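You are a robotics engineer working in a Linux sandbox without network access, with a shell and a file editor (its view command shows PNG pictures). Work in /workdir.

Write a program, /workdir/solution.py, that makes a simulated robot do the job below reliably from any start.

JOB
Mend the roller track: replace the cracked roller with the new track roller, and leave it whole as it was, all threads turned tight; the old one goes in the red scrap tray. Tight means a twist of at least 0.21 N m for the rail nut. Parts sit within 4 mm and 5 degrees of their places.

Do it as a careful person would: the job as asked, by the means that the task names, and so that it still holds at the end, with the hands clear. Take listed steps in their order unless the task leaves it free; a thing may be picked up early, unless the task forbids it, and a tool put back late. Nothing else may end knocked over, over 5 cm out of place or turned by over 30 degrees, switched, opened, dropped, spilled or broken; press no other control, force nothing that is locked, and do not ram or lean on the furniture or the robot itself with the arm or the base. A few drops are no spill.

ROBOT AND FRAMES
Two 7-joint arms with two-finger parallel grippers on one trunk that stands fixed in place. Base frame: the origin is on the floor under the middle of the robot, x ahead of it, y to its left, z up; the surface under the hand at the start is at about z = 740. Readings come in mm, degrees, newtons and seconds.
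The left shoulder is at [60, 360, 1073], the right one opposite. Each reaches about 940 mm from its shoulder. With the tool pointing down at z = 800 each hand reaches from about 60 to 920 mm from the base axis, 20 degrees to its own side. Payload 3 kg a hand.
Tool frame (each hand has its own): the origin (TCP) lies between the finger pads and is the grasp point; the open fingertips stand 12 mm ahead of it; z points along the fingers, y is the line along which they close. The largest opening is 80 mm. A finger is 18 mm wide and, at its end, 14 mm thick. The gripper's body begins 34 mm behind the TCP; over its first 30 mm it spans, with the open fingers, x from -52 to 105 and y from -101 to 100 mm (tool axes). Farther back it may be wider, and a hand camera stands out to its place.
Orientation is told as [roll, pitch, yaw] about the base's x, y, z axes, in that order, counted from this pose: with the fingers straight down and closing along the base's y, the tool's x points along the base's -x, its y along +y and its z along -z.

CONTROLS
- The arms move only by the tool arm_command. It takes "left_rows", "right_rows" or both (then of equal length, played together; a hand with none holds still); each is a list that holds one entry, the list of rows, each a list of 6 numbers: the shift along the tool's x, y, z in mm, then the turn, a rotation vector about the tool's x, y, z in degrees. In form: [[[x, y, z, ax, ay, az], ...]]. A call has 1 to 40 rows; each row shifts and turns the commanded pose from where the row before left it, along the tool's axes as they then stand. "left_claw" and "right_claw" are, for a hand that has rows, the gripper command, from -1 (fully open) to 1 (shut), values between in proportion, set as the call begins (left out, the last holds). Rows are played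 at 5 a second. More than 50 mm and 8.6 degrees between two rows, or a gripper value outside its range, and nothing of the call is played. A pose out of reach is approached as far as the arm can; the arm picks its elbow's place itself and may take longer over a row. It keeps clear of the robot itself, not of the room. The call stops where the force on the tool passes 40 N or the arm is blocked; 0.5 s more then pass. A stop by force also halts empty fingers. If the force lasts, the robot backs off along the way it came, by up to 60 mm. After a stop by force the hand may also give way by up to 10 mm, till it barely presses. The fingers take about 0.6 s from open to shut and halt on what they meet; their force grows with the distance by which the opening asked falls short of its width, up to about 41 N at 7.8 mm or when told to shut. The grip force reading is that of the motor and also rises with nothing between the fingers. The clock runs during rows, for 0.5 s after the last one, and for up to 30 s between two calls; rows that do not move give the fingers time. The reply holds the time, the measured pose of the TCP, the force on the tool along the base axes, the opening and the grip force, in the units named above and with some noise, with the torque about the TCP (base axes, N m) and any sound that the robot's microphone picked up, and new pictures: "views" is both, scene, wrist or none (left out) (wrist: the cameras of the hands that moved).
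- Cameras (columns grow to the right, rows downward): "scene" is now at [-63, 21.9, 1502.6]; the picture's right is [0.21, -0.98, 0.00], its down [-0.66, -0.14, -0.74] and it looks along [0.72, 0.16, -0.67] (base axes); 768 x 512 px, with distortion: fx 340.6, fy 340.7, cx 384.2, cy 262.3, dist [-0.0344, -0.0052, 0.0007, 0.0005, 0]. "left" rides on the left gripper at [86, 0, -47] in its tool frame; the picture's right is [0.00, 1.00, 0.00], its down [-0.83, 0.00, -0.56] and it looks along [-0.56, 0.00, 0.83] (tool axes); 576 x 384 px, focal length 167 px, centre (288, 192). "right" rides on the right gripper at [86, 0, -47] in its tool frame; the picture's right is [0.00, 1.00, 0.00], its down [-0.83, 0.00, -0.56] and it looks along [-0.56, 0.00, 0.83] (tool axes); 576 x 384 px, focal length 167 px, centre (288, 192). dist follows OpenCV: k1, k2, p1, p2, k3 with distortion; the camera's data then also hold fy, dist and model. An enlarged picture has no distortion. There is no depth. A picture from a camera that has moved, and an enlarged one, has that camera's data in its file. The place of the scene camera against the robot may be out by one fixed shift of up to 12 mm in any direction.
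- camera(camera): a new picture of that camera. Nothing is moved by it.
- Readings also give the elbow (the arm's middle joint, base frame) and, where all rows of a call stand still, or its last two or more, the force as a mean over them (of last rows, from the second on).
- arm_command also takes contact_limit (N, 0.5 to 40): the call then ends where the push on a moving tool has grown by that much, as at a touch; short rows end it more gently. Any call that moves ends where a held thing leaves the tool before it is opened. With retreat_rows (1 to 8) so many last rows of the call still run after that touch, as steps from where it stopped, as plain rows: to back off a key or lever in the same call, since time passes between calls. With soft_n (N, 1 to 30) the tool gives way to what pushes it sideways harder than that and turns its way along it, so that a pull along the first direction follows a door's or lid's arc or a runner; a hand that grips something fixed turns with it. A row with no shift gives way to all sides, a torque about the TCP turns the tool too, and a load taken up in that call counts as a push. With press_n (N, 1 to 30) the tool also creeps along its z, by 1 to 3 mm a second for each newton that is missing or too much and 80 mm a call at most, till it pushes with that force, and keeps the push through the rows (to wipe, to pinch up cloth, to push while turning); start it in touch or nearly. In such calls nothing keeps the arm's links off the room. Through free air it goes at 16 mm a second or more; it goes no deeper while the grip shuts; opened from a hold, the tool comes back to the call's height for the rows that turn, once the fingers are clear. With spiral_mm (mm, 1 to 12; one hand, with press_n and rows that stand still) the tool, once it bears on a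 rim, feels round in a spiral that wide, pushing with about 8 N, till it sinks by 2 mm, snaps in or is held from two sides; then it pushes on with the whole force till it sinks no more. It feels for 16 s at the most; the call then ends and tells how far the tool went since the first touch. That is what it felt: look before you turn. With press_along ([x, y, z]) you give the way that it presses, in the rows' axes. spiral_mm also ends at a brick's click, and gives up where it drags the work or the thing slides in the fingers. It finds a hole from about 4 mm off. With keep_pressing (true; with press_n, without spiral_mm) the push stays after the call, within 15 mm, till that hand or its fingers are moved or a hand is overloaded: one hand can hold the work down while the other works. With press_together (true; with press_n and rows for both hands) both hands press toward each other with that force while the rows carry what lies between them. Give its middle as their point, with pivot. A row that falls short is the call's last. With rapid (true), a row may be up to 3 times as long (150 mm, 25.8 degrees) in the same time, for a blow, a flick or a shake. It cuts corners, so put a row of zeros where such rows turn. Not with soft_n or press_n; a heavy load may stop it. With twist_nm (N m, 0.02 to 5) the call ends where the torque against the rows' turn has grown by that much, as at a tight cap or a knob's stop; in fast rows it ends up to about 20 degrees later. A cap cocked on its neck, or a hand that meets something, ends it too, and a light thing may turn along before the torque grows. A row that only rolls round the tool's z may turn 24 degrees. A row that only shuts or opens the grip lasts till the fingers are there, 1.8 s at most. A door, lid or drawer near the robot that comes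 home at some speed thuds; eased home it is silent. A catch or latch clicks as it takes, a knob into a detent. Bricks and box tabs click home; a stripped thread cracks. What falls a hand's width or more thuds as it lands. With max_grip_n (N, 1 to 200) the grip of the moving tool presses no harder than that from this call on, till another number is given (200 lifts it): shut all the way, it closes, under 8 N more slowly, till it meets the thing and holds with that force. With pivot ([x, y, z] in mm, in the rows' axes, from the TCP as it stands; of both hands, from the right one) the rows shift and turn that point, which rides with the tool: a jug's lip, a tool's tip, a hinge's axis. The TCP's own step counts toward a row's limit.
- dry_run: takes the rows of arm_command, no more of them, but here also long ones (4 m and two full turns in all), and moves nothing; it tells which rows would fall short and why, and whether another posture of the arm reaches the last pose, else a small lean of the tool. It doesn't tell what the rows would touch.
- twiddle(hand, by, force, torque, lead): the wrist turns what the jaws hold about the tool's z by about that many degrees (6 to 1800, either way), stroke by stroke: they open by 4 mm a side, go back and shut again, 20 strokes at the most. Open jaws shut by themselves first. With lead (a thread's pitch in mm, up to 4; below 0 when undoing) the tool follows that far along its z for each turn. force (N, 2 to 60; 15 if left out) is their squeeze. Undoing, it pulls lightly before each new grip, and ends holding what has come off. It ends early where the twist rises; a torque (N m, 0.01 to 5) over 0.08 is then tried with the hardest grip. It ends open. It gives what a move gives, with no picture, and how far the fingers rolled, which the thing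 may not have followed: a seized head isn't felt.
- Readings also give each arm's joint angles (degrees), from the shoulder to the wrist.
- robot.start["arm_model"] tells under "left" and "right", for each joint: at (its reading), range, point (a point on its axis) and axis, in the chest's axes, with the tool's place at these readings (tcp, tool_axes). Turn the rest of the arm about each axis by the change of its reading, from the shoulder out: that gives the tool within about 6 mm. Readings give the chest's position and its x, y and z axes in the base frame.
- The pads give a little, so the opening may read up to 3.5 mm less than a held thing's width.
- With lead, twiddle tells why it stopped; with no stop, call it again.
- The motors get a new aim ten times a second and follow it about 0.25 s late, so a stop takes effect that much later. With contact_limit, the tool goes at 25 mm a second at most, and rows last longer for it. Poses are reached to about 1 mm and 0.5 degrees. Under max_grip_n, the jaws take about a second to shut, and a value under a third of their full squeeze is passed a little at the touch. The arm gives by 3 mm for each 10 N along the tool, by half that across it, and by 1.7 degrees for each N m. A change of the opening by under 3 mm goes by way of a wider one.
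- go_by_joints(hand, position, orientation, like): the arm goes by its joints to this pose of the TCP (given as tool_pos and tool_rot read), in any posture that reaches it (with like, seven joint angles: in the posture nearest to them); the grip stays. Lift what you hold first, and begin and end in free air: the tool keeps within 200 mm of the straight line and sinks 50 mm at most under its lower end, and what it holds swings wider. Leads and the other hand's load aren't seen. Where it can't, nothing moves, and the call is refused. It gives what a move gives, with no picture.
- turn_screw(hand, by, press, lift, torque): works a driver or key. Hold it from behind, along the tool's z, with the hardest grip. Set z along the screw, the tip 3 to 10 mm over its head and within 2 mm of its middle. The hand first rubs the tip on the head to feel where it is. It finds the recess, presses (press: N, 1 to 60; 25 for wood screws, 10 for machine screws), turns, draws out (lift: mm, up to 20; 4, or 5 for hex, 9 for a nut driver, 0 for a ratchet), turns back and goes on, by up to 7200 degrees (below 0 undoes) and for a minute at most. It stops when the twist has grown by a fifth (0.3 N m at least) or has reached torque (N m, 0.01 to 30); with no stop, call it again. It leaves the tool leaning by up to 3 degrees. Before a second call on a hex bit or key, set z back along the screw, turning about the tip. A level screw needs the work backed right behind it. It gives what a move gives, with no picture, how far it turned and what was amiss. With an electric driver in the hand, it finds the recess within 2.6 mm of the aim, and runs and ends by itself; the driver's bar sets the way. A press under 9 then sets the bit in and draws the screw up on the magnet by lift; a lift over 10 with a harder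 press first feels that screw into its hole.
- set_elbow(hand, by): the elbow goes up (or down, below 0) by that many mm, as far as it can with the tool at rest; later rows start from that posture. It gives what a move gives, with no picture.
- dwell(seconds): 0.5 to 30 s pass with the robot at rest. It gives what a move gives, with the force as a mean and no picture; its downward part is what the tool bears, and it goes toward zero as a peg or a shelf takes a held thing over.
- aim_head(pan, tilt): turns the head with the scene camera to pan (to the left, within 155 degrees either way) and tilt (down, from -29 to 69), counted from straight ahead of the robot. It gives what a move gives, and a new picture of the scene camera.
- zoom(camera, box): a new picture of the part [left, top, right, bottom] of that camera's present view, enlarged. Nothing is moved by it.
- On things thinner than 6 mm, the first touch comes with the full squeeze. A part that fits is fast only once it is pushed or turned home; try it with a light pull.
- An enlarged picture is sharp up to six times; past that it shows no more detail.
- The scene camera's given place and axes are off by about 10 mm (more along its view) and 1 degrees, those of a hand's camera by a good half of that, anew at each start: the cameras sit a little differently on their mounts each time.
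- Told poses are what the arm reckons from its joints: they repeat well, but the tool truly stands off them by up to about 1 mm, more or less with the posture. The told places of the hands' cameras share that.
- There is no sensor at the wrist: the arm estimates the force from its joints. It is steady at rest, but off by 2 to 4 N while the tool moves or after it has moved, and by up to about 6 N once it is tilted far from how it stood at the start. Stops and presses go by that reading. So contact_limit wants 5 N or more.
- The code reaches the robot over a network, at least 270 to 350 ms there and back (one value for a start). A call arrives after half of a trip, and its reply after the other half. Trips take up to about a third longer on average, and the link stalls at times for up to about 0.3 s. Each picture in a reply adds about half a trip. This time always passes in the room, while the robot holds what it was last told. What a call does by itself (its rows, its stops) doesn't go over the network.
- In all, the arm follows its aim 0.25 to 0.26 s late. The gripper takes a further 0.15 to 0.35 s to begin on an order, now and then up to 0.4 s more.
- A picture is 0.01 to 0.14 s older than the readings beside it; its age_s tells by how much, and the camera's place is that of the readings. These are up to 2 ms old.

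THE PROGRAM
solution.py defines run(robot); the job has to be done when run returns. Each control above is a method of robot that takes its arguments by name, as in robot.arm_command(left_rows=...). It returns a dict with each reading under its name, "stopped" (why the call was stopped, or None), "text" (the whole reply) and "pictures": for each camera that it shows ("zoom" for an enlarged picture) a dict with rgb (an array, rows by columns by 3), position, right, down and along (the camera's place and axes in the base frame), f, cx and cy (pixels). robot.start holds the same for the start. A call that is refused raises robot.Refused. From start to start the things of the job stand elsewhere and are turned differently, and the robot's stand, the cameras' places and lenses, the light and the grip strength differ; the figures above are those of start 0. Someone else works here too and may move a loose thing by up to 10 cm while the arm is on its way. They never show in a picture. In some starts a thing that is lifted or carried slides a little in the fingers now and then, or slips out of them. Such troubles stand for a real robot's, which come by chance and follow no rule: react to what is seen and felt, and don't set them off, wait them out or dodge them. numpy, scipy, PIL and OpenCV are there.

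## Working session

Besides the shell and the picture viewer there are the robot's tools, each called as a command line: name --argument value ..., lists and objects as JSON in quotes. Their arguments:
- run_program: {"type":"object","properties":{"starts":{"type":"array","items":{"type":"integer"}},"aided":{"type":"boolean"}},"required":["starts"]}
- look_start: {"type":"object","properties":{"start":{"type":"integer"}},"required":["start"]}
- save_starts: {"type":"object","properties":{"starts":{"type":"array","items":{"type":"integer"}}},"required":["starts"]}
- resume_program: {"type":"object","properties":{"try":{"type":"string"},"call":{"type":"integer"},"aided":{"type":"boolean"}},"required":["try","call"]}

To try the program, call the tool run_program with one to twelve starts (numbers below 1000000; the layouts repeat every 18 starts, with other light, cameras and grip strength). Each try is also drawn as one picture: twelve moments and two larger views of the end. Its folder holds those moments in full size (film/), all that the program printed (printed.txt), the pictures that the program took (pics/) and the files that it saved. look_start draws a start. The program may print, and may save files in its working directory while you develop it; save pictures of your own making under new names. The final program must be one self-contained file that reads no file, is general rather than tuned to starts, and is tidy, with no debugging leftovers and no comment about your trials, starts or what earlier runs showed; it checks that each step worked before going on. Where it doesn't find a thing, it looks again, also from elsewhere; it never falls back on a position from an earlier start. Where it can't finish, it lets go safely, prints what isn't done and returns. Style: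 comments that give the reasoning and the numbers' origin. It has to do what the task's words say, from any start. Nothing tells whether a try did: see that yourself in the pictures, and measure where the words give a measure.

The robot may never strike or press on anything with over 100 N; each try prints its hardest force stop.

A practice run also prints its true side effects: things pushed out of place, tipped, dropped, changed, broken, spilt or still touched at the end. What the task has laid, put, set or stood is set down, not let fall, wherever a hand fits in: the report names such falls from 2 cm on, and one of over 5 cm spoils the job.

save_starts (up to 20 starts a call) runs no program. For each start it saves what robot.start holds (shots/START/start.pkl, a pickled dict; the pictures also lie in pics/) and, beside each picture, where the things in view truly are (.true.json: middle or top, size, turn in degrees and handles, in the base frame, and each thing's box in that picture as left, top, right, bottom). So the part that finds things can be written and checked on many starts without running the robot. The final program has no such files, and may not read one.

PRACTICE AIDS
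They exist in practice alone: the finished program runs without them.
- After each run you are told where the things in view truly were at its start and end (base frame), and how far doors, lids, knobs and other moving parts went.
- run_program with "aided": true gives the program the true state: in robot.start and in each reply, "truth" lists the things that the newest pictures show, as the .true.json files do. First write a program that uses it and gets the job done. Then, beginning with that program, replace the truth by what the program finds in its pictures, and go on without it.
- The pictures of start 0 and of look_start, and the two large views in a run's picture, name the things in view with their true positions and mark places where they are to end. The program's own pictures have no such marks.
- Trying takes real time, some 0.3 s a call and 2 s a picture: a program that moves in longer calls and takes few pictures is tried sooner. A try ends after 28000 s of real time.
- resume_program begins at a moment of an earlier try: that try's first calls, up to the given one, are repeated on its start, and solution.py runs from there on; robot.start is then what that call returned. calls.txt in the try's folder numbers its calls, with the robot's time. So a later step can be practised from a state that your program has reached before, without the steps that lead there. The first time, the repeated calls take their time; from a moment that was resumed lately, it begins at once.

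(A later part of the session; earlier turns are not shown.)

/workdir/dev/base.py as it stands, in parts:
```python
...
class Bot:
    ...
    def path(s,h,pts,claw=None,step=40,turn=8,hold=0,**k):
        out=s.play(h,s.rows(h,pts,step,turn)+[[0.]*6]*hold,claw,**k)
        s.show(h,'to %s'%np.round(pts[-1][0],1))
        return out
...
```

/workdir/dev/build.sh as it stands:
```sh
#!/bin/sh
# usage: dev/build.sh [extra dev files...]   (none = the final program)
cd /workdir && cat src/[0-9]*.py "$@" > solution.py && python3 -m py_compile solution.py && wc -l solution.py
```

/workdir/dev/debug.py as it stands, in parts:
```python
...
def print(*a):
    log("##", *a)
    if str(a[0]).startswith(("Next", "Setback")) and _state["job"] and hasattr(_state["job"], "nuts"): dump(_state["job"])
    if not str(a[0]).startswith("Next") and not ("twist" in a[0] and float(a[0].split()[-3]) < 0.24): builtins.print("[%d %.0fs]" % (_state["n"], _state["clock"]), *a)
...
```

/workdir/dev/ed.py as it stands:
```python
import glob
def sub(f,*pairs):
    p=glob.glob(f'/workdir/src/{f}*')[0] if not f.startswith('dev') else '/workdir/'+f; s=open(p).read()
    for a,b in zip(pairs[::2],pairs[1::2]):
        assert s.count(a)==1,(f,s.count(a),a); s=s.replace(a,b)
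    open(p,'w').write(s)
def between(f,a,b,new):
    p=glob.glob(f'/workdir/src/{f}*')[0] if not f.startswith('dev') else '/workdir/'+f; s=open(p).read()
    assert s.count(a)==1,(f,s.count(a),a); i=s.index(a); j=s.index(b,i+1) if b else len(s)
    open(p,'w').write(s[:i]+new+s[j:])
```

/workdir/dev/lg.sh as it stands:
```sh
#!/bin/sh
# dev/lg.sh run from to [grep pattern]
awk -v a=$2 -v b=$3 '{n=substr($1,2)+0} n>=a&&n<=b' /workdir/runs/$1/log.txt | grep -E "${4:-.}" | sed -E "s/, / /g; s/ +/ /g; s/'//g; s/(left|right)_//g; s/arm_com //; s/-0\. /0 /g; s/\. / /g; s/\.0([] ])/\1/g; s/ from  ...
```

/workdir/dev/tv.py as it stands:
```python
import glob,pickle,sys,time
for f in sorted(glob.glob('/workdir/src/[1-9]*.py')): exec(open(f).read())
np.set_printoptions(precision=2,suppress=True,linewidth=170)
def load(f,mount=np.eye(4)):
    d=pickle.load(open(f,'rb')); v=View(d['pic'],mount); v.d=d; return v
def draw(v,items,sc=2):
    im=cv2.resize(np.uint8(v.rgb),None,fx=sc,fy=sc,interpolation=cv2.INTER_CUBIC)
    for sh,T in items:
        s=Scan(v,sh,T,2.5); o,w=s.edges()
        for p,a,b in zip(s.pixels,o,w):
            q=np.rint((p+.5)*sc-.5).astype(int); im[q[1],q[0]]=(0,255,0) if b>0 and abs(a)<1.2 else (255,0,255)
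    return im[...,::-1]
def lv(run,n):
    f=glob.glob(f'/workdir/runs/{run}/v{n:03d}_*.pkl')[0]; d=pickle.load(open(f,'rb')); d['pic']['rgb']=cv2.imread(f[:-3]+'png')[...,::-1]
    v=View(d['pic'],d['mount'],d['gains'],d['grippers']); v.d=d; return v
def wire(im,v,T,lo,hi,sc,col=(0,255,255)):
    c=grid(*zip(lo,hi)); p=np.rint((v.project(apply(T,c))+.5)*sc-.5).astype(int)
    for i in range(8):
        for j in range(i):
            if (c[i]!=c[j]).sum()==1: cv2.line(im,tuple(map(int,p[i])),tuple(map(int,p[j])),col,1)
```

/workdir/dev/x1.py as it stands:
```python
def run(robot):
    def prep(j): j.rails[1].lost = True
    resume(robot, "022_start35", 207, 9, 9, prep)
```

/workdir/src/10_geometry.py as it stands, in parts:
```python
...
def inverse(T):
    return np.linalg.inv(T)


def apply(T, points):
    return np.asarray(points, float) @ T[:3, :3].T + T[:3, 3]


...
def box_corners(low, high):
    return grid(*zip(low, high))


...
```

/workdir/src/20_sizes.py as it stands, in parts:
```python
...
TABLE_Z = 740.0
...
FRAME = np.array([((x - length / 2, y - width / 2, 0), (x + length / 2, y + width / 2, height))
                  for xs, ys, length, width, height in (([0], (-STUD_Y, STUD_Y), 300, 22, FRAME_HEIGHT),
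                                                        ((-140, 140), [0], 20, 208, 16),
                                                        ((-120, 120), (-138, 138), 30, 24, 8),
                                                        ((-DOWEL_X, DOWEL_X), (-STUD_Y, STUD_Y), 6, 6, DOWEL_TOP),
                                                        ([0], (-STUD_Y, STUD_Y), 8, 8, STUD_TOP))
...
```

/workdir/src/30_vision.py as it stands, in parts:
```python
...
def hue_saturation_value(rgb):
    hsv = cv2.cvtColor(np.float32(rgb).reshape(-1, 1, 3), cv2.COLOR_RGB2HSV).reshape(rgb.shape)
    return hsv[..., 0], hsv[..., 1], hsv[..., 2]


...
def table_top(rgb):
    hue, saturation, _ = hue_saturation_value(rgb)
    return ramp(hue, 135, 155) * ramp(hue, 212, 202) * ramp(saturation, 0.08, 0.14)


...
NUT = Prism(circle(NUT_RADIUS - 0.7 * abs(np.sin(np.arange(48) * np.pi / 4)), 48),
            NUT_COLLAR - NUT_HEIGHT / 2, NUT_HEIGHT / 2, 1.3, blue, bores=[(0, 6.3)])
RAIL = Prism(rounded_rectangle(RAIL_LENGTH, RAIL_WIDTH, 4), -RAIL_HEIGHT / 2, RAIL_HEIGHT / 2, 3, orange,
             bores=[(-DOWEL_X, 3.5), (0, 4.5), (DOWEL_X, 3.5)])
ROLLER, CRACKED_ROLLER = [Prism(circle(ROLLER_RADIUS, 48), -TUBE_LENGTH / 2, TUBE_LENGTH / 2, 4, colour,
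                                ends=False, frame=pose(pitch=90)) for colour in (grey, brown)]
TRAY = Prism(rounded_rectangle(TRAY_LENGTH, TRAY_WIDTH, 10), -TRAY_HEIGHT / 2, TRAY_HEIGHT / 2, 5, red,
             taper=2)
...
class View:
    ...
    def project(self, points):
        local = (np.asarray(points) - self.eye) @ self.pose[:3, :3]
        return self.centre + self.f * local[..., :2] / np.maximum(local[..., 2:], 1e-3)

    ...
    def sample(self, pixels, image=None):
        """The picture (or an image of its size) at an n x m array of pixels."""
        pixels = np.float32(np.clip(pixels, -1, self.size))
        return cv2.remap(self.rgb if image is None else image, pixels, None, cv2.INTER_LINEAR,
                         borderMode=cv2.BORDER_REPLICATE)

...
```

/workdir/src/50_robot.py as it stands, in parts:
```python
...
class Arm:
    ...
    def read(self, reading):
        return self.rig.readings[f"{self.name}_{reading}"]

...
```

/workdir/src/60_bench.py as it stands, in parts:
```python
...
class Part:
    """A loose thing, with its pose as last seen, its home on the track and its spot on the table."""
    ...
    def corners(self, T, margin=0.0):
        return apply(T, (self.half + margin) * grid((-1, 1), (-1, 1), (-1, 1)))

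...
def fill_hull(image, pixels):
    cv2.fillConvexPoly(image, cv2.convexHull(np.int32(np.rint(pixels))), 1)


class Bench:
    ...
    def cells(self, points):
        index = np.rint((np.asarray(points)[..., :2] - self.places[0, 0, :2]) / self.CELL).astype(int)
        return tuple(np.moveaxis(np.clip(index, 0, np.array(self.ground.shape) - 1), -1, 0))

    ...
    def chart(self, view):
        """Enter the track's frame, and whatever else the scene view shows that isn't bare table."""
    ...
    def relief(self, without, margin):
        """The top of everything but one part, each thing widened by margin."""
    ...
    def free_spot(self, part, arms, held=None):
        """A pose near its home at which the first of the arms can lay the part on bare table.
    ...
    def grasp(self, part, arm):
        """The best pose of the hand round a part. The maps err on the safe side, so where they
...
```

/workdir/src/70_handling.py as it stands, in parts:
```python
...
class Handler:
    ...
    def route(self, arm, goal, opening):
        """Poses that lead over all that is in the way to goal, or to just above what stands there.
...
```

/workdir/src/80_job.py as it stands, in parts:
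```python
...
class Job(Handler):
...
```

```bash
cd /workdir && cat > dev/off.py <<'EOF'
"""offline job from a saved state: exec(open('dev/off.py').read()); j=job(run,n)"""
exec(open('/workdir/dev/tv.py').read())
_S=[NUT,RAIL,ROLLER,CRACKED_ROLLER,TRAY]
class U(pickle.Unpickler):
    def persistent_load(s,i): return _S[int(i)]
def six(T): return np.r_[T[:3,3],Rotation.from_matrix(T[:3,:3]).as_euler("xyz",degrees=True)].round(1)
def job(run,n=None):
    f=sorted(glob.glob(f'/workdir/runs/{run}/state*.pkl'))[0] if n is None else f'/workdir/runs/{run}/state{n:03d}.pkl'
    d=U(open(f,'rb')).load()
    class R: start=pickle.load(open('/workdir/shots/0/start.pkl','rb'))
    j=Job(R)
    for name,shape,home,T,spot in d['parts']:
        p=Part(name,shape,home); p.pose,p.spot=T,spot; j.bench.parts.append(p)
    P=j.bench.parts; j.bench.ground,j.bench.track=d['ground'],d['track']
    j.bench.table=d["table"] if "table" in d else np.uint8(ndimage.binary_fill_holes(j.bench.ground<=TABLE_Z))
    j.rails,j.nuts,j.cracked,j.new,j.tray=P[:2],P[2:4],P[4],P[-2],P[-1]
    return j
def plan(j):
    b=j.bench; im=cv2.applyColorMap(np.uint8(np.clip((b.relief(None,0)-TABLE_Z)*2,0,255)),cv2.COLORMAP_JET)
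    for p in b.parts:
        if p.spot is not None: im[b.cells(apply(p.spot,p.points))]=255 if 'left' in p.name else (0,255,255)
    return im[::-1,::-1][30:,60:-40]
EOF
cat > /tmp/t.py <<'EOF'
exec(open('/workdir/dev/off.py').read())
ims=[]
for r in sorted(glob.glob('runs/022*')):
    j=job(r[5:]); b=j.bench; t=time.time()
    for p in b.parts: p.spot=None
    j.cracked.spot=b.free_spot(j.cracked,j.rig.arms)
    for p in j.rails+j.nuts: p.spot=b.free_spot(p,[j.rig.left])
    t1=time.time(); g=b.grasp(j.new,j.rig.left); t2=time.time(); j.route(j.rig.left,g,60)
    print(r,'%.1f %.1f %.1f'%(t1-t,t2-t1,time.time()-t2),six(inverse(j.new.pose)@g))
    ims.append(plan(j))
cv2.imwrite('dev/m0.png',np.vstack([np.hstack(ims[i:i+3]) for i in range(0,12,3)]))
EOF
python3 /tmp/t.py
```

```text
runs/022_start19 0.9 0.1 0.0 [  0.    0.2   2.    7.    0.  180. ]
runs/022_start20 0.8 0.0 0.0 [-0. -0.  1. -0.  0.  0.]
runs/022_start21 0.8 0.1 0.0 [ 0.  0.  1.  0.  0. -0.]
runs/022_start22 0.8 0.1 0.0 [ 18.6   1.9   7.8 -14.    0.    0. ]
runs/022_start23 0.9 0.1 0.0 [-65.2   1.9   7.8 -14.    0.    0. ]
runs/022_start24 0.8 0.1 0.0 [  0.   0.   1.   0.   0. 180.]
runs/022_start25 0.9 0.1 0.0 [-0.  0.  1. -0.  0. -0.]
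runs/022_start26 0.9 0.1 0.0 [-0.  -0.2  2.   7.   0.   0. ]
runs/022_start30 0.8 0.0 0.0 [0. 0. 1. 0. 0. 0.]
runs/022_start32 0.9 0.1 0.0 [ -0.    0.2   2.    7.    0.  180. ]
runs/022_start34 0.9 0.1 0.0 [ -0.   0.   1.   0.   0. 180.]
runs/022_start35 0.8 0.0 0.0 [-0.  0.  1. -0.  0. -0.]
```

View /workdir/dev/m0.png

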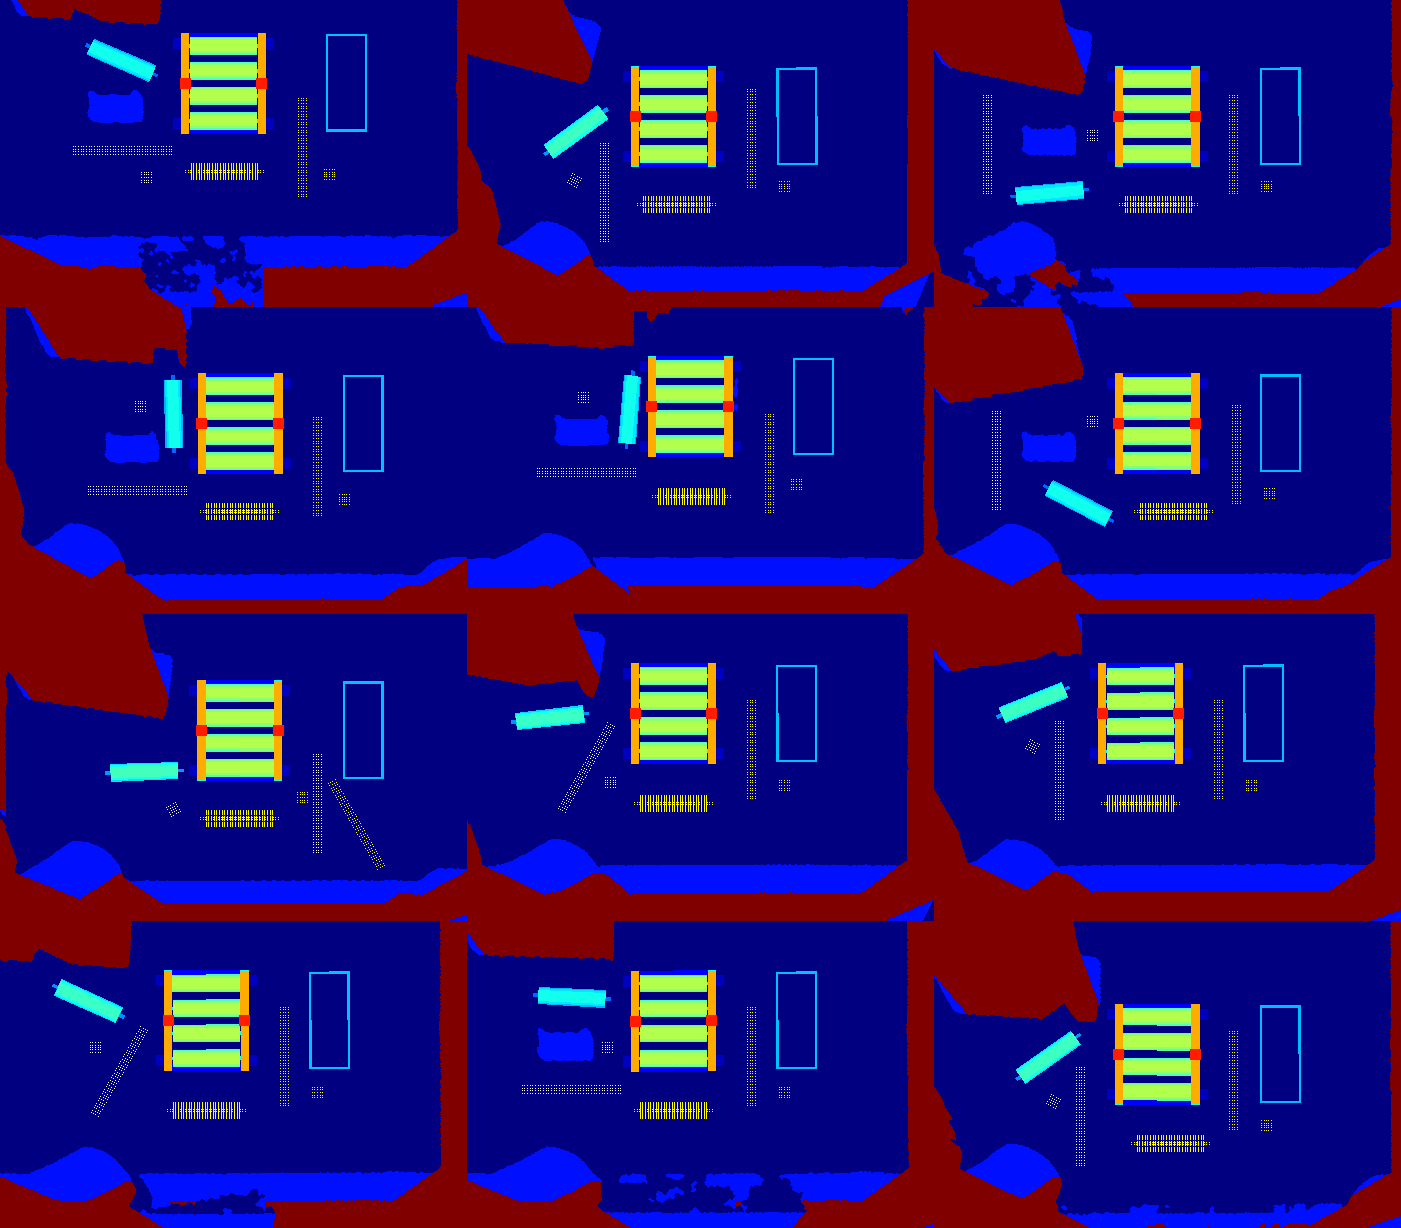

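```bash
cd /workdir && cat > /tmp/e.py <<'EOF'
import sys; sys.path.insert(0,'/workdir/dev')
from ed import *
between('60','        smooth = cv2.GaussianBlur(view.rgb, (0, 0), 1.2)','        # A thing is tall','''        smooth = cv2.GaussianBlur(view.rgb, (0, 0), 1.2)
        value, bare = smooth.max(2), table_top(smooth) > 0.5
        # The floor has the table's hue, but is as dark as the shadows on the table.
        light = bare * value / np.percentile(value[bare], 80)
        patches = ndimage.label(ndimage.binary_opening(light > 0.65, iterations=3))[0]
        outline = np.zeros(bare.shape, np.uint8)
        fill_hull(outline, np.argwhere(patches == np.bincount(patches[patches > 0]).argmax())[:, ::-1])
        self.table = view.sample(view.project(self.places), outline)
        bare = outline * (light > 0.4)
        # What the known things hide counts as bare.
        for low, high in FRAME:
            fill_hull(bare, view.project(apply(self.track, box_corners(low - 4, high + 4))))
        for part in self.parts:
            fill_hull(bare, view.project(part.corners(part.pose, 4)))
        other = np.float32(ndimage.binary_opening(bare == 0, iterations=2))
''')
EOF
python3 /tmp/e.py; cat > /tmp/t.py <<'EOF'
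exec(open('/workdir/dev/off.py').read())
ims=[]
for r in sorted(glob.glob('runs/022*')):
    j=job(r[5:]); b=j.bench; n=int(sorted(glob.glob(r+'/state*'))[0][-7:-4])
    b.chart(lv(r[5:],n))
    for p in b.parts: p.spot=None
    j.cracked.spot=b.free_spot(j.cracked,j.rig.arms)
    for p in j.rails+j.nuts: p.spot=b.free_spot(p,[j.rig.left])
    ims.append(cv2.resize(plan(j),None,fx=.6,fy=.6,interpolation=cv2.INTER_AREA))
cv2.imwrite('dev/m0.png',np.vstack([np.hstack(ims[i:i+4]) for i in range(0,12,4)]))
EOF
python3 /tmp/t.py;  dev/build.sh dev/debug.py dev/x1.py
```

```text
1621 solution.py
```

View /workdir/dev/m0.png

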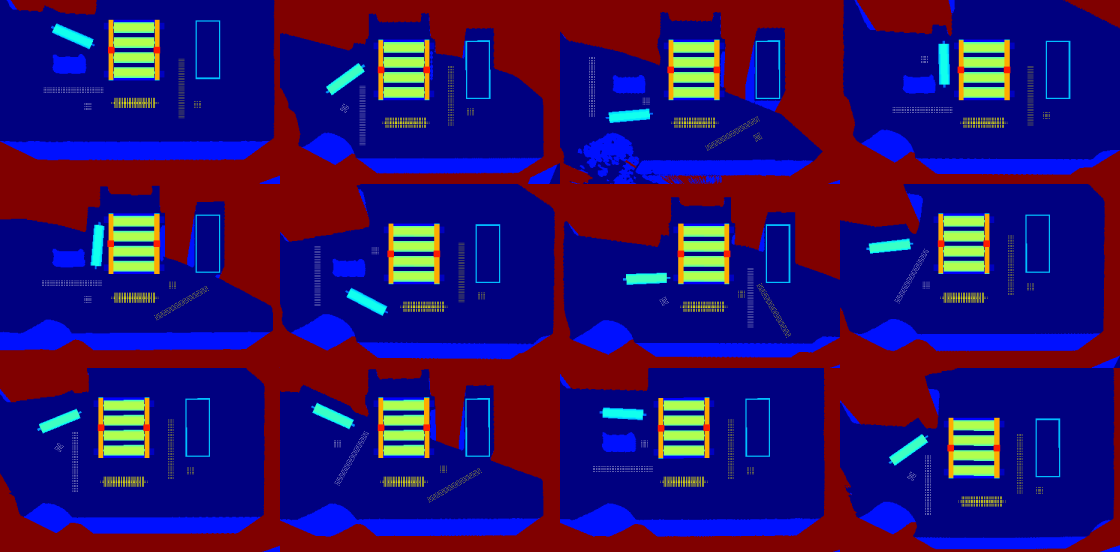

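resume_program --try "022_start35" --call 207 --aided true

```text
start 35: the program ran to its end; ended at 729 s after 84 calls; force stops 1, the hardest at 40 N; side effects: none; picture: runs/023_start35/film.png
truly, at the start (base frame, mm): track roller middle [528.0, 150.0, 785.0], turned -90.0 degrees; track roller middle [630.0, 477.0, 771.0], turned -54.0 degrees; track roller middle [678.0, 150.0, 785.0], turned -90.0 degrees; track roller middle [753.0, 150.0, 785.0], turned -90.0 degrees; guide rail middle [640.0, 265.0, 810.0], turned -90.0 degrees; guide rail middle [640.0, 35.0, 810.0], turned -90.0 degrees; rail nut middle [640.0, 265.0, 839.0], turned -90.0 degrees; rail nut middle [640.0, 35.0, 839.0], turned -90.0 degrees; cracked roller middle [603.0, 150.0, 785.0], turned -90.0 degrees; red scrap tray top [640.0, -220.0, 745.0], turned -90.0 degrees; roller rest middle [630.0, 477.0, 749.0], turned -54.0 degrees; red scrap tray middle [640.0, -220.0, 760.0], turned -90.0 degrees; leaflet middle [843.0, 538.0, 873.0], turned -93.0 degrees
truly, at the end (base frame, mm): track roller middle [528.0, 150.0, 785.0], turned -90.0 degrees; track roller middle [603.0, 150.0, 785.0], turned -90.0 degrees; track roller middle [678.0, 150.0, 785.0], turned -90.0 degrees; track roller middle [753.0, 150.0, 785.0], turned -90.0 degrees; guide rail middle [641.0, 265.0, 810.0], turned -90.0 degrees; guide rail middle [641.0, 35.0, 810.0], turned -90.0 degrees; rail nut middle [480.0, 442.0, 749.0], turned -53.0 degrees; rail nut middle [372.0, -18.0, 749.0], turned -62.0 degrees; cracked roller middle [641.0, -220.0, 770.0], turned -180.0 degrees; red scrap tray top [640.0, -220.0, 745.0], turned -90.0 degrees; red scrap tray middle [640.0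, -220.0, 760.0], turned -90.0 degrees
[211 0s] Looking for the right rail.
[291 729s] done
```

```bash
cd /workdir && cat > /tmp/t.py <<'EOF'
exec(open('/workdir/dev/off.py').read())
ims=[]
for s in (19,21,23,34):
    r='runs/022_start%d'%s; n=int(sorted(glob.glob(r+'/state*'))[0][-7:-4]); v=lv(r[5:],n)
    sm=cv2.GaussianBlur(v.rgb,(0,0),1.2); h,sa,va=hue_saturation_value(sm); bare=table_top(sm)>.5
    light=bare*va/np.percentile(va[bare],80)
    J=lambda a: cv2.applyColorMap(np.uint8(np.clip(a,0,1)*255),cv2.COLORMAP_JET)
    ims.append(cv2.resize(np.hstack([np.uint8(np.clip(v.rgb[...,::-1],0,255)),J(light/1.2),J(sa*2*bare)])[120:],None,fx=.55,fy=.55,interpolation=cv2.INTER_AREA))
cv2.imwrite('dev/m0.png',np.vstack(ims))
EOF
python3 /tmp/t.py; W=165 dev/lg.sh 023_start35 211 268 | grep -v dwell | sed 's/ stops so far.*//' | awk '!/match/ || $0 ~ / (0\.[6-9]|1\.0)[0-9] \[/' | cut -c1-150
```

```text
[211 0] ## Next: fit the right rail.
[211 0] ## Looking for the right rail.
[212 522] l {rows: 6} [558 -39.9 970.5] [-0.2 -0.2 21.2] [-0.6 0.5 0.7] 0 31.1 tz 0.14 j7 68.7 
[214 526] l {rows: 15} [595.1 30.9 970] [0.1 0.1 -76.7] [0.2 0.6 0.5] 0 30.6 tz 0.1 j7 -31.4 
[216 531] l {rows: 16} [654.2 -22.4 969.7] [0 -0.2 177] [-1.6 0.7 0.9] 0 30.8 tz 0.22 j7 -129.9 
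[217 531] match guide rail [v213_left v215_left v217_left] 0.90 [576.2 -35 751.6 90.5 0 0.1] TRUE [576 -36 751] yaw 90 tilt 90
[217 531] match guide rail [v213_left v215_left v217_left] 0.90 [576.3 -35 751.6 90.6 0.1 0.1] TRUE [576 -36 751] yaw 90 tilt 90
[217 531] match guide rail [v213_left v215_left v217_left] 0.91 [576.2 -35 751.7 90.5 0 0.1] TRUE [576 -36 751] yaw 90 tilt 90
[218 554] l {rows: 5} [625.7 -41.1 970] [0 -0.2 174.9] [0.3 1.1 -0.7] 0 31.4 tz -0.01 j7 -128.2 
[220 558] l {rows: 16} [569.7 14.9 969.7] [-0.1 -0.1 -79.1] [0 -0.3 0.4] 0 30.8 tz 0.13 j7 -31.2 
[222 562] l {rows: 15} [530.1 -54.7 969.9] [0 0.2 18.7] [0.7 2.5 -0.2] 0 31.1 tz 0.02 j7 69.2 
[223 562] match guide rail [v219_left v221_left v223_left] 0.92 [576.4 -34.7 751.5 92.9 0.1 0.1] TRUE [576 -36 751] yaw 90 tilt 90
[224 567] l {rows: 7 claw: -0.3} [469.7 -34.8 817.4] [0.2 0 0.4] [0.5 -0.3 0.9] 51.8 0.1 tz 0.05 j7 61.9 
[225 567] match guide rail [v225_left] 1.00 [576.2 -35.9 751.1 90 0.2 0.1] TRUE [576 -36 751] yaw 90 tilt 90
[226 569] l {rows: 2} [469.3 -36.6 803.1] [-0.1 0 0] [0.3 0.6 0.1] 51.8 0.1 tz 0.19 j7 62.5 
[227 572] l {rows: 12 cl: 9.0} [469.1 -36.2 757.6] [-0.2 -0.1 0] [-0.2 0.4 0.7] 51.8 0 tz 0.14 j7 65.8 
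[228 574] l {rows: 4 max_grip_n: 200 claw: 1.0} [469.2 -36.1 757.7] [-0.1 0 0.1] [-0.1 1.1 0.8] 39.9 39.9 tz 0.25 j7 65.8 
[229 577] l {rows: 11 cl: 14.0} [469.4 -35.8 799.4] [-0.1 -0.2 0] [-1.2 0.5 -2.9] 39.9 40.1 tz 0.22 j7 63.4 
[231 578] held right rail [107 -6.7 0 ]
[232 581] l {rows: 6} [444.8 -79.6 780.2] [-0.1 0.2 0.1] [-0.5 1.9 -1.3] 39.9 40.7 tz 0.11 j7 68.4 
[234 582] held right rail [107 -6.7 0 ]
[235 584] l {rows: 1} [444.8 -79.4 780.2] [-0.1 0.2 0.1] [0 1.2 -2.1] 39.9 40.1 tz 0.09 j7 68.4 
[236 586] l {rows: 9 cl: 7.0} [445.8 -79 757.7] [0.1 -0.3 0.1] [-0.2 0.8 -2] 39.9 39.9 tz 0.23 j7 69.8 
[237 588] l {rows: 1 claw: -0.3} [445.8 -79.1 757.7] [0.1 -0.3 0.1] [-0.4 -0.3 -0.1] 51.9 0.1 tz 0.18 j7 69.9 
[238 590] l {rows: 4} [445.5 -78.8 802] [0.1 -0.3 0.1] [0.9 0.3 -0.5] 51.9 0.1 tz 0.18 j7 67.4 
[239 592] l {rows: 7 claw: -0.3} [516.7 -79.4 817.7] [0.1 -0.2 0] [0.8 1.3 -0.2] 51.9 0.1 tz 0.14 j7 60 
[240 592] match guide rail [v240_left] 1.00 [550.9 -79.3 751.6 90.1 0 0.2] TRUE [553 -79 751] yaw 91 tilt 90
[241 594] l {rows: 3} [514.9 -79.3 802.8] [0.1 0.3 0] [0.5 0 -0.9] 51.9 0 tz 0.13 j7 60.1 
[242 597] l {rows: 12 cl: 9.0} [515.4 -79.9 758.9] [0.1 0.3 0] [1.5 -0.2 0.5] 51.9 0.1 tz 0.2 j7 61.3 
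[243 599] l {rows: 4 max_grip_n: 200 claw: 1.0} [515.5 -79.7 759] [0 0.3 0] [1 0.5 1.1] 39.9 39.8 tz 0.34 j7 61.3 
[244 604] l {rows: 22 cl: 14.0} [514.9 -79.5 841.9] [0.1 0.1 0] [1 1.4 -2.8] 39.9 39.6 tz 0.16 j7 59.1 
[246 605] held right rail [35.5 -7.7 -0.2]
[247 611] l {rows: 22} [395.3 0.6 1007.9] [0 0.2 0] [-0.1 0.6 -2.2] 39.9 39.7 tz 0.12 j7 43.3 
[249 612] held right rail [35.6 -7.6 -0.2]
[250 614] l {rows: 1} [394.3 -0.7 1008.2] [0 0.2 0] [0.4 0.7 -3] 39.9 40 tz 0.1 j7 43.5 
[251 616] l {rows: 6} [394.1 5.4 1006.1] [-45 0.2 -0.1] [-0.5 -0.7 -1.7] 39.9 39.7 tz 0.17 j7 -21.8 
[253 617] held right rail [35.3 -7.6 -0.2]
[254 626] r {rows: 36 claw: -0.15} [470.4 -112.8 1113.4] [-45.1 -0.2 -179.9] [-1 0 -1.3] 46.4 0.1 tz -0.16 j7 -141.3 
[255 633] r {rows: 30 cl: 14.0} [469.9 -8.1 1007.6] [-45.1 -0.2 -180] [-1.3 -0.6 -0.1] 46.4 0 tz -0.35 j7 -141 
[256 635] r {rows: 4 max_grip_n: 200 claw: 1.0} [470 -8.2 1007.6] [-45.1 -0.2 -180] [-0.9 -0.5 -1] 21.9 40.1 tz 0.05 j7 -140.9 
[257 637] l {rows: 1 claw: -0.3} [394.2 5.4 1006] [-44.9 0.2 -0.1] [-1.5 0.4 1] 51.9 0.1 tz 0.13 j7 -21.7 
[258 640] l {rows: 10} [395.6 111.1 1111.7] [-44.9 0.2 -0.1] [0.2 -0.7 0.4] 51.9 0 tz 0.22 j7 -10.2 
[259 648] l {rows: 35} [328.2 590.2 1078.3] [-0.3 -0.3 0] [-1.3 -1.4 0.4] 51.9 0.1 tz 0.06 j7 -32.6 
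[261 649] held right rail [ 39.1 -10.2 -0.1]
[262 659] r {rows: 40} [381 -138.3 836.2] [-1.2 0.4 6.4] [-1.1 0.9 0.1] 21.9 39.6 tz -0.04 j7 4.7 
[263 663] r {rows: 16} [566.3 -78.6 791.4] [0.1 0.2 0.1] [-1.8 -0.4 -1.8] 21.9 40.3 tz -0.19 j7 -3 
[265 664] match guide rail [v265_right] 0.67 [604 -78.9 780.9 0.1 0.4 0 ] TRUE [605 -79 780] yaw -90 tilt 180
[265 664] held right rail [ 37.7 -10.3 0.2]
[266 666] r {rows: 1} [568.3 -78.6 791.6] [0.2 -0.1 0.1] [-1.7 -0.4 -2.5] 21.9 39.8 tz -0.11 j7 -3.1 
[267 668] r {rows: 9 cl: 7.0} [568.3 -78.7 771] [0.1 -0.1 0] [0.4 0.7 1] 21.9 39.9 tz -0.08 j7 -4.4 
[268 670] r {rows: 1 claw: 0.15} [568.2 -78.7 771.1] [0.1 -0.2 0] [-0.2 0.5 0] 33.9 0.1 tz -0.01 j7 -4.3 
```

View /workdir/dev/m0.png

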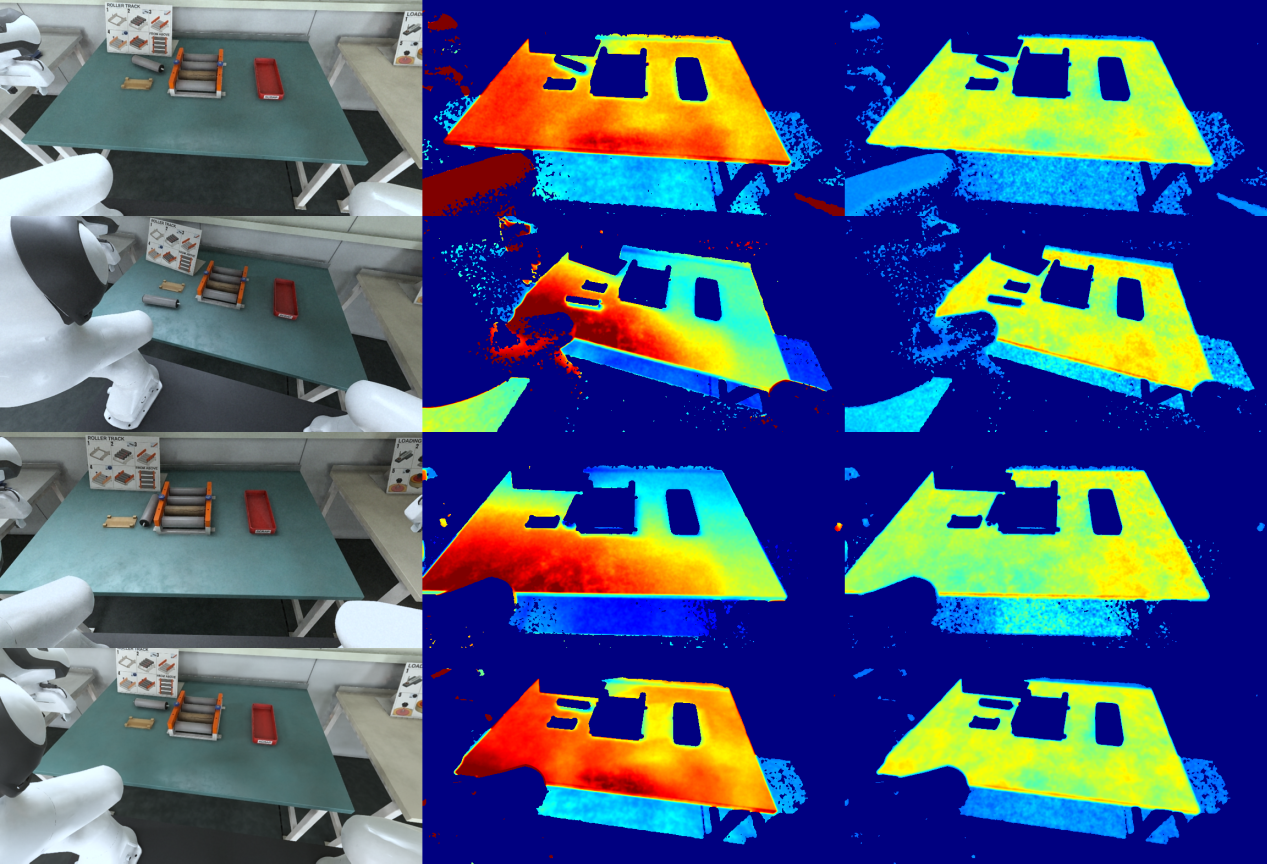

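```bash
cd /workdir && wc -l src/*.py && cat src/00_head.py src/10_geometry.py src/20_sizes.py
```

```text
    9 src/00_head.py
   88 src/10_geometry.py
   28 src/20_sizes.py
  321 src/30_vision.py
   79 src/40_search.py
  228 src/50_robot.py
  240 src/60_bench.py
  243 src/70_handling.py
  287 src/80_job.py
 1523 total
"""Mend the roller track: nuts off, rails off, cracked roller to the tray, new roller in, rails
on, nuts on and tight.

The track is bolted down, so it serves as the gauge against which the cameras are corrected.
The left hand does the work on the track. The tray is beyond its reach, so it lays the cracked
roller on the table for the right hand. Every part is looked at just before it is gripped, in
the fingers before it is fitted, and again once it has been let go.
"""

from contextlib import suppress
from itertools import islice

import cv2
import numpy as np
from scipy import ndimage
from scipy.optimize import least_squares
from scipy.spatial.transform import Rotation


# --------------------------------------------------------------------------------------------
# Poses: 4 x 4 matrices in mm; angles in degrees.
# --------------------------------------------------------------------------------------------

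def pose(x=0.0, y=0.0, z=0.0, roll=0.0, pitch=0.0, yaw=0.0):
    T = np.eye(4)
    T[:3, :3] = Rotation.from_euler("xyz", [roll, pitch, yaw], degrees=True).as_matrix()
    T[:3, 3] = x, y, z
    return T


def inverse(T):
    return np.linalg.inv(T)


def apply(T, points):
    return np.asarray(points, float) @ T[:3, :3].T + T[:3, 3]


def nudged(T, step):
    """T shifted by step[:3] and turned about its own origin by step[3:], both in base axes."""
    moved = T.copy()
    moved[:3, :3] = Rotation.from_rotvec(step[3:], degrees=True).as_matrix() @ T[:3, :3]
    moved[:3, 3] += step[:3]
    return moved


def difference(A, B):
    """The step that nudges A to B."""
    turn = Rotation.from_matrix(B[:3, :3] @ A[:3, :3].T).as_rotvec(degrees=True)
    return np.r_[B[:3, 3] - A[:3, 3], turn]


def raised(T, by):
    return pose(z=by) @ T


def at_height(T, z):
    return raised(T, z - T[2, 3])


def placed(T, at):
    """T shifted to the place of another pose."""
    return pose(*(at[:3, 3] - T[:3, 3])) @ T


def heading(T):
    return np.degrees(np.arctan2(T[1, 0], T[0, 0]))


def wrap(angle, period=360.0):
    return (angle + period / 2) % period - period / 2


def angle_between(a, b):
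    return np.degrees(np.arctan2(np.linalg.norm(np.cross(a, b)), np.dot(a, b)))


def ramp(value, zero, one):
    return np.clip((value - zero) / (one - zero), 0.0, 1.0)


def grid(*axes):
    return np.stack(np.meshgrid(*axes, indexing="ij"), -1).reshape(-1, len(axes))


def box_corners(low, high):
    return grid(*zip(low, high))


def box_points(low, high, step=6.0):
    """Points on the surface of a box."""
    low, high = np.asarray(low, float), np.asarray(high, float)
    points = grid(*[np.linspace(a, b, int(np.ceil((b - a) / step)) + 1) for a, b in zip(low, high)])
    return points[((points == low) | (points == high)).any(1)]


UP = np.array([0.0, 0.0, 1.0])
# --------------------------------------------------------------------------------------------
# Sizes of the parts (mm), as measured on them. A part's frame lies at its middle with z up and
# x along its length; the track's frame lies on the table under its middle, x along the rails.
# --------------------------------------------------------------------------------------------

TABLE_Z = 740.0
NUT_RADIUS, NUT_HEIGHT, NUT_COLLAR = 15.0, 18.0, 6.0
RAIL_LENGTH, RAIL_WIDTH, RAIL_HEIGHT = 296.0, 22.0, 40.0
ROLLER_RADIUS, TUBE_LENGTH, AXLE_LENGTH = 25.0, 194.0, 233.0
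TRAY_LENGTH, TRAY_WIDTH, TRAY_HEIGHT, TRAY_FLOOR = 290.0, 120.0, 40.0, 5.0
REST_HEIGHT = 18.0
FRAME_HEIGHT = 50.0
ROLLER_X, ROLLER_Z = (-112.5, -37.5, 37.5, 112.5), 45.0
DOWEL_X, DOWEL_TOP = 75.0, 62.0
STUD_Y, SHANK_TOP, STUD_TOP = 115.0, 90.0, 106.0
THREAD_PITCH, THREAD_LENGTH = 1.25, 7.8         # M8; the nut's way from the stud's tip to the rail
TIGHT = 0.21                                    # N m, as the job asks

# The track's frame as boxes (low corner, high corner): side bars, cross bars, feet, dowels, studs.
FRAME = np.array([((x - length / 2, y - width / 2, 0), (x + length / 2, y + width / 2, height))
                  for xs, ys, length, width, height in (([0], (-STUD_Y, STUD_Y), 300, 22, FRAME_HEIGHT),
                                                        ((-140, 140), [0], 20, 208, 16),
                                                        ((-120, 120), (-138, 138), 30, 24, 8),
                                                        ((-DOWEL_X, DOWEL_X), (-STUD_Y, STUD_Y), 6, 6, DOWEL_TOP),
                                                        ([0], (-STUD_Y, STUD_Y), 8, 8, STUD_TOP))
                  for x in xs for y in ys])
```

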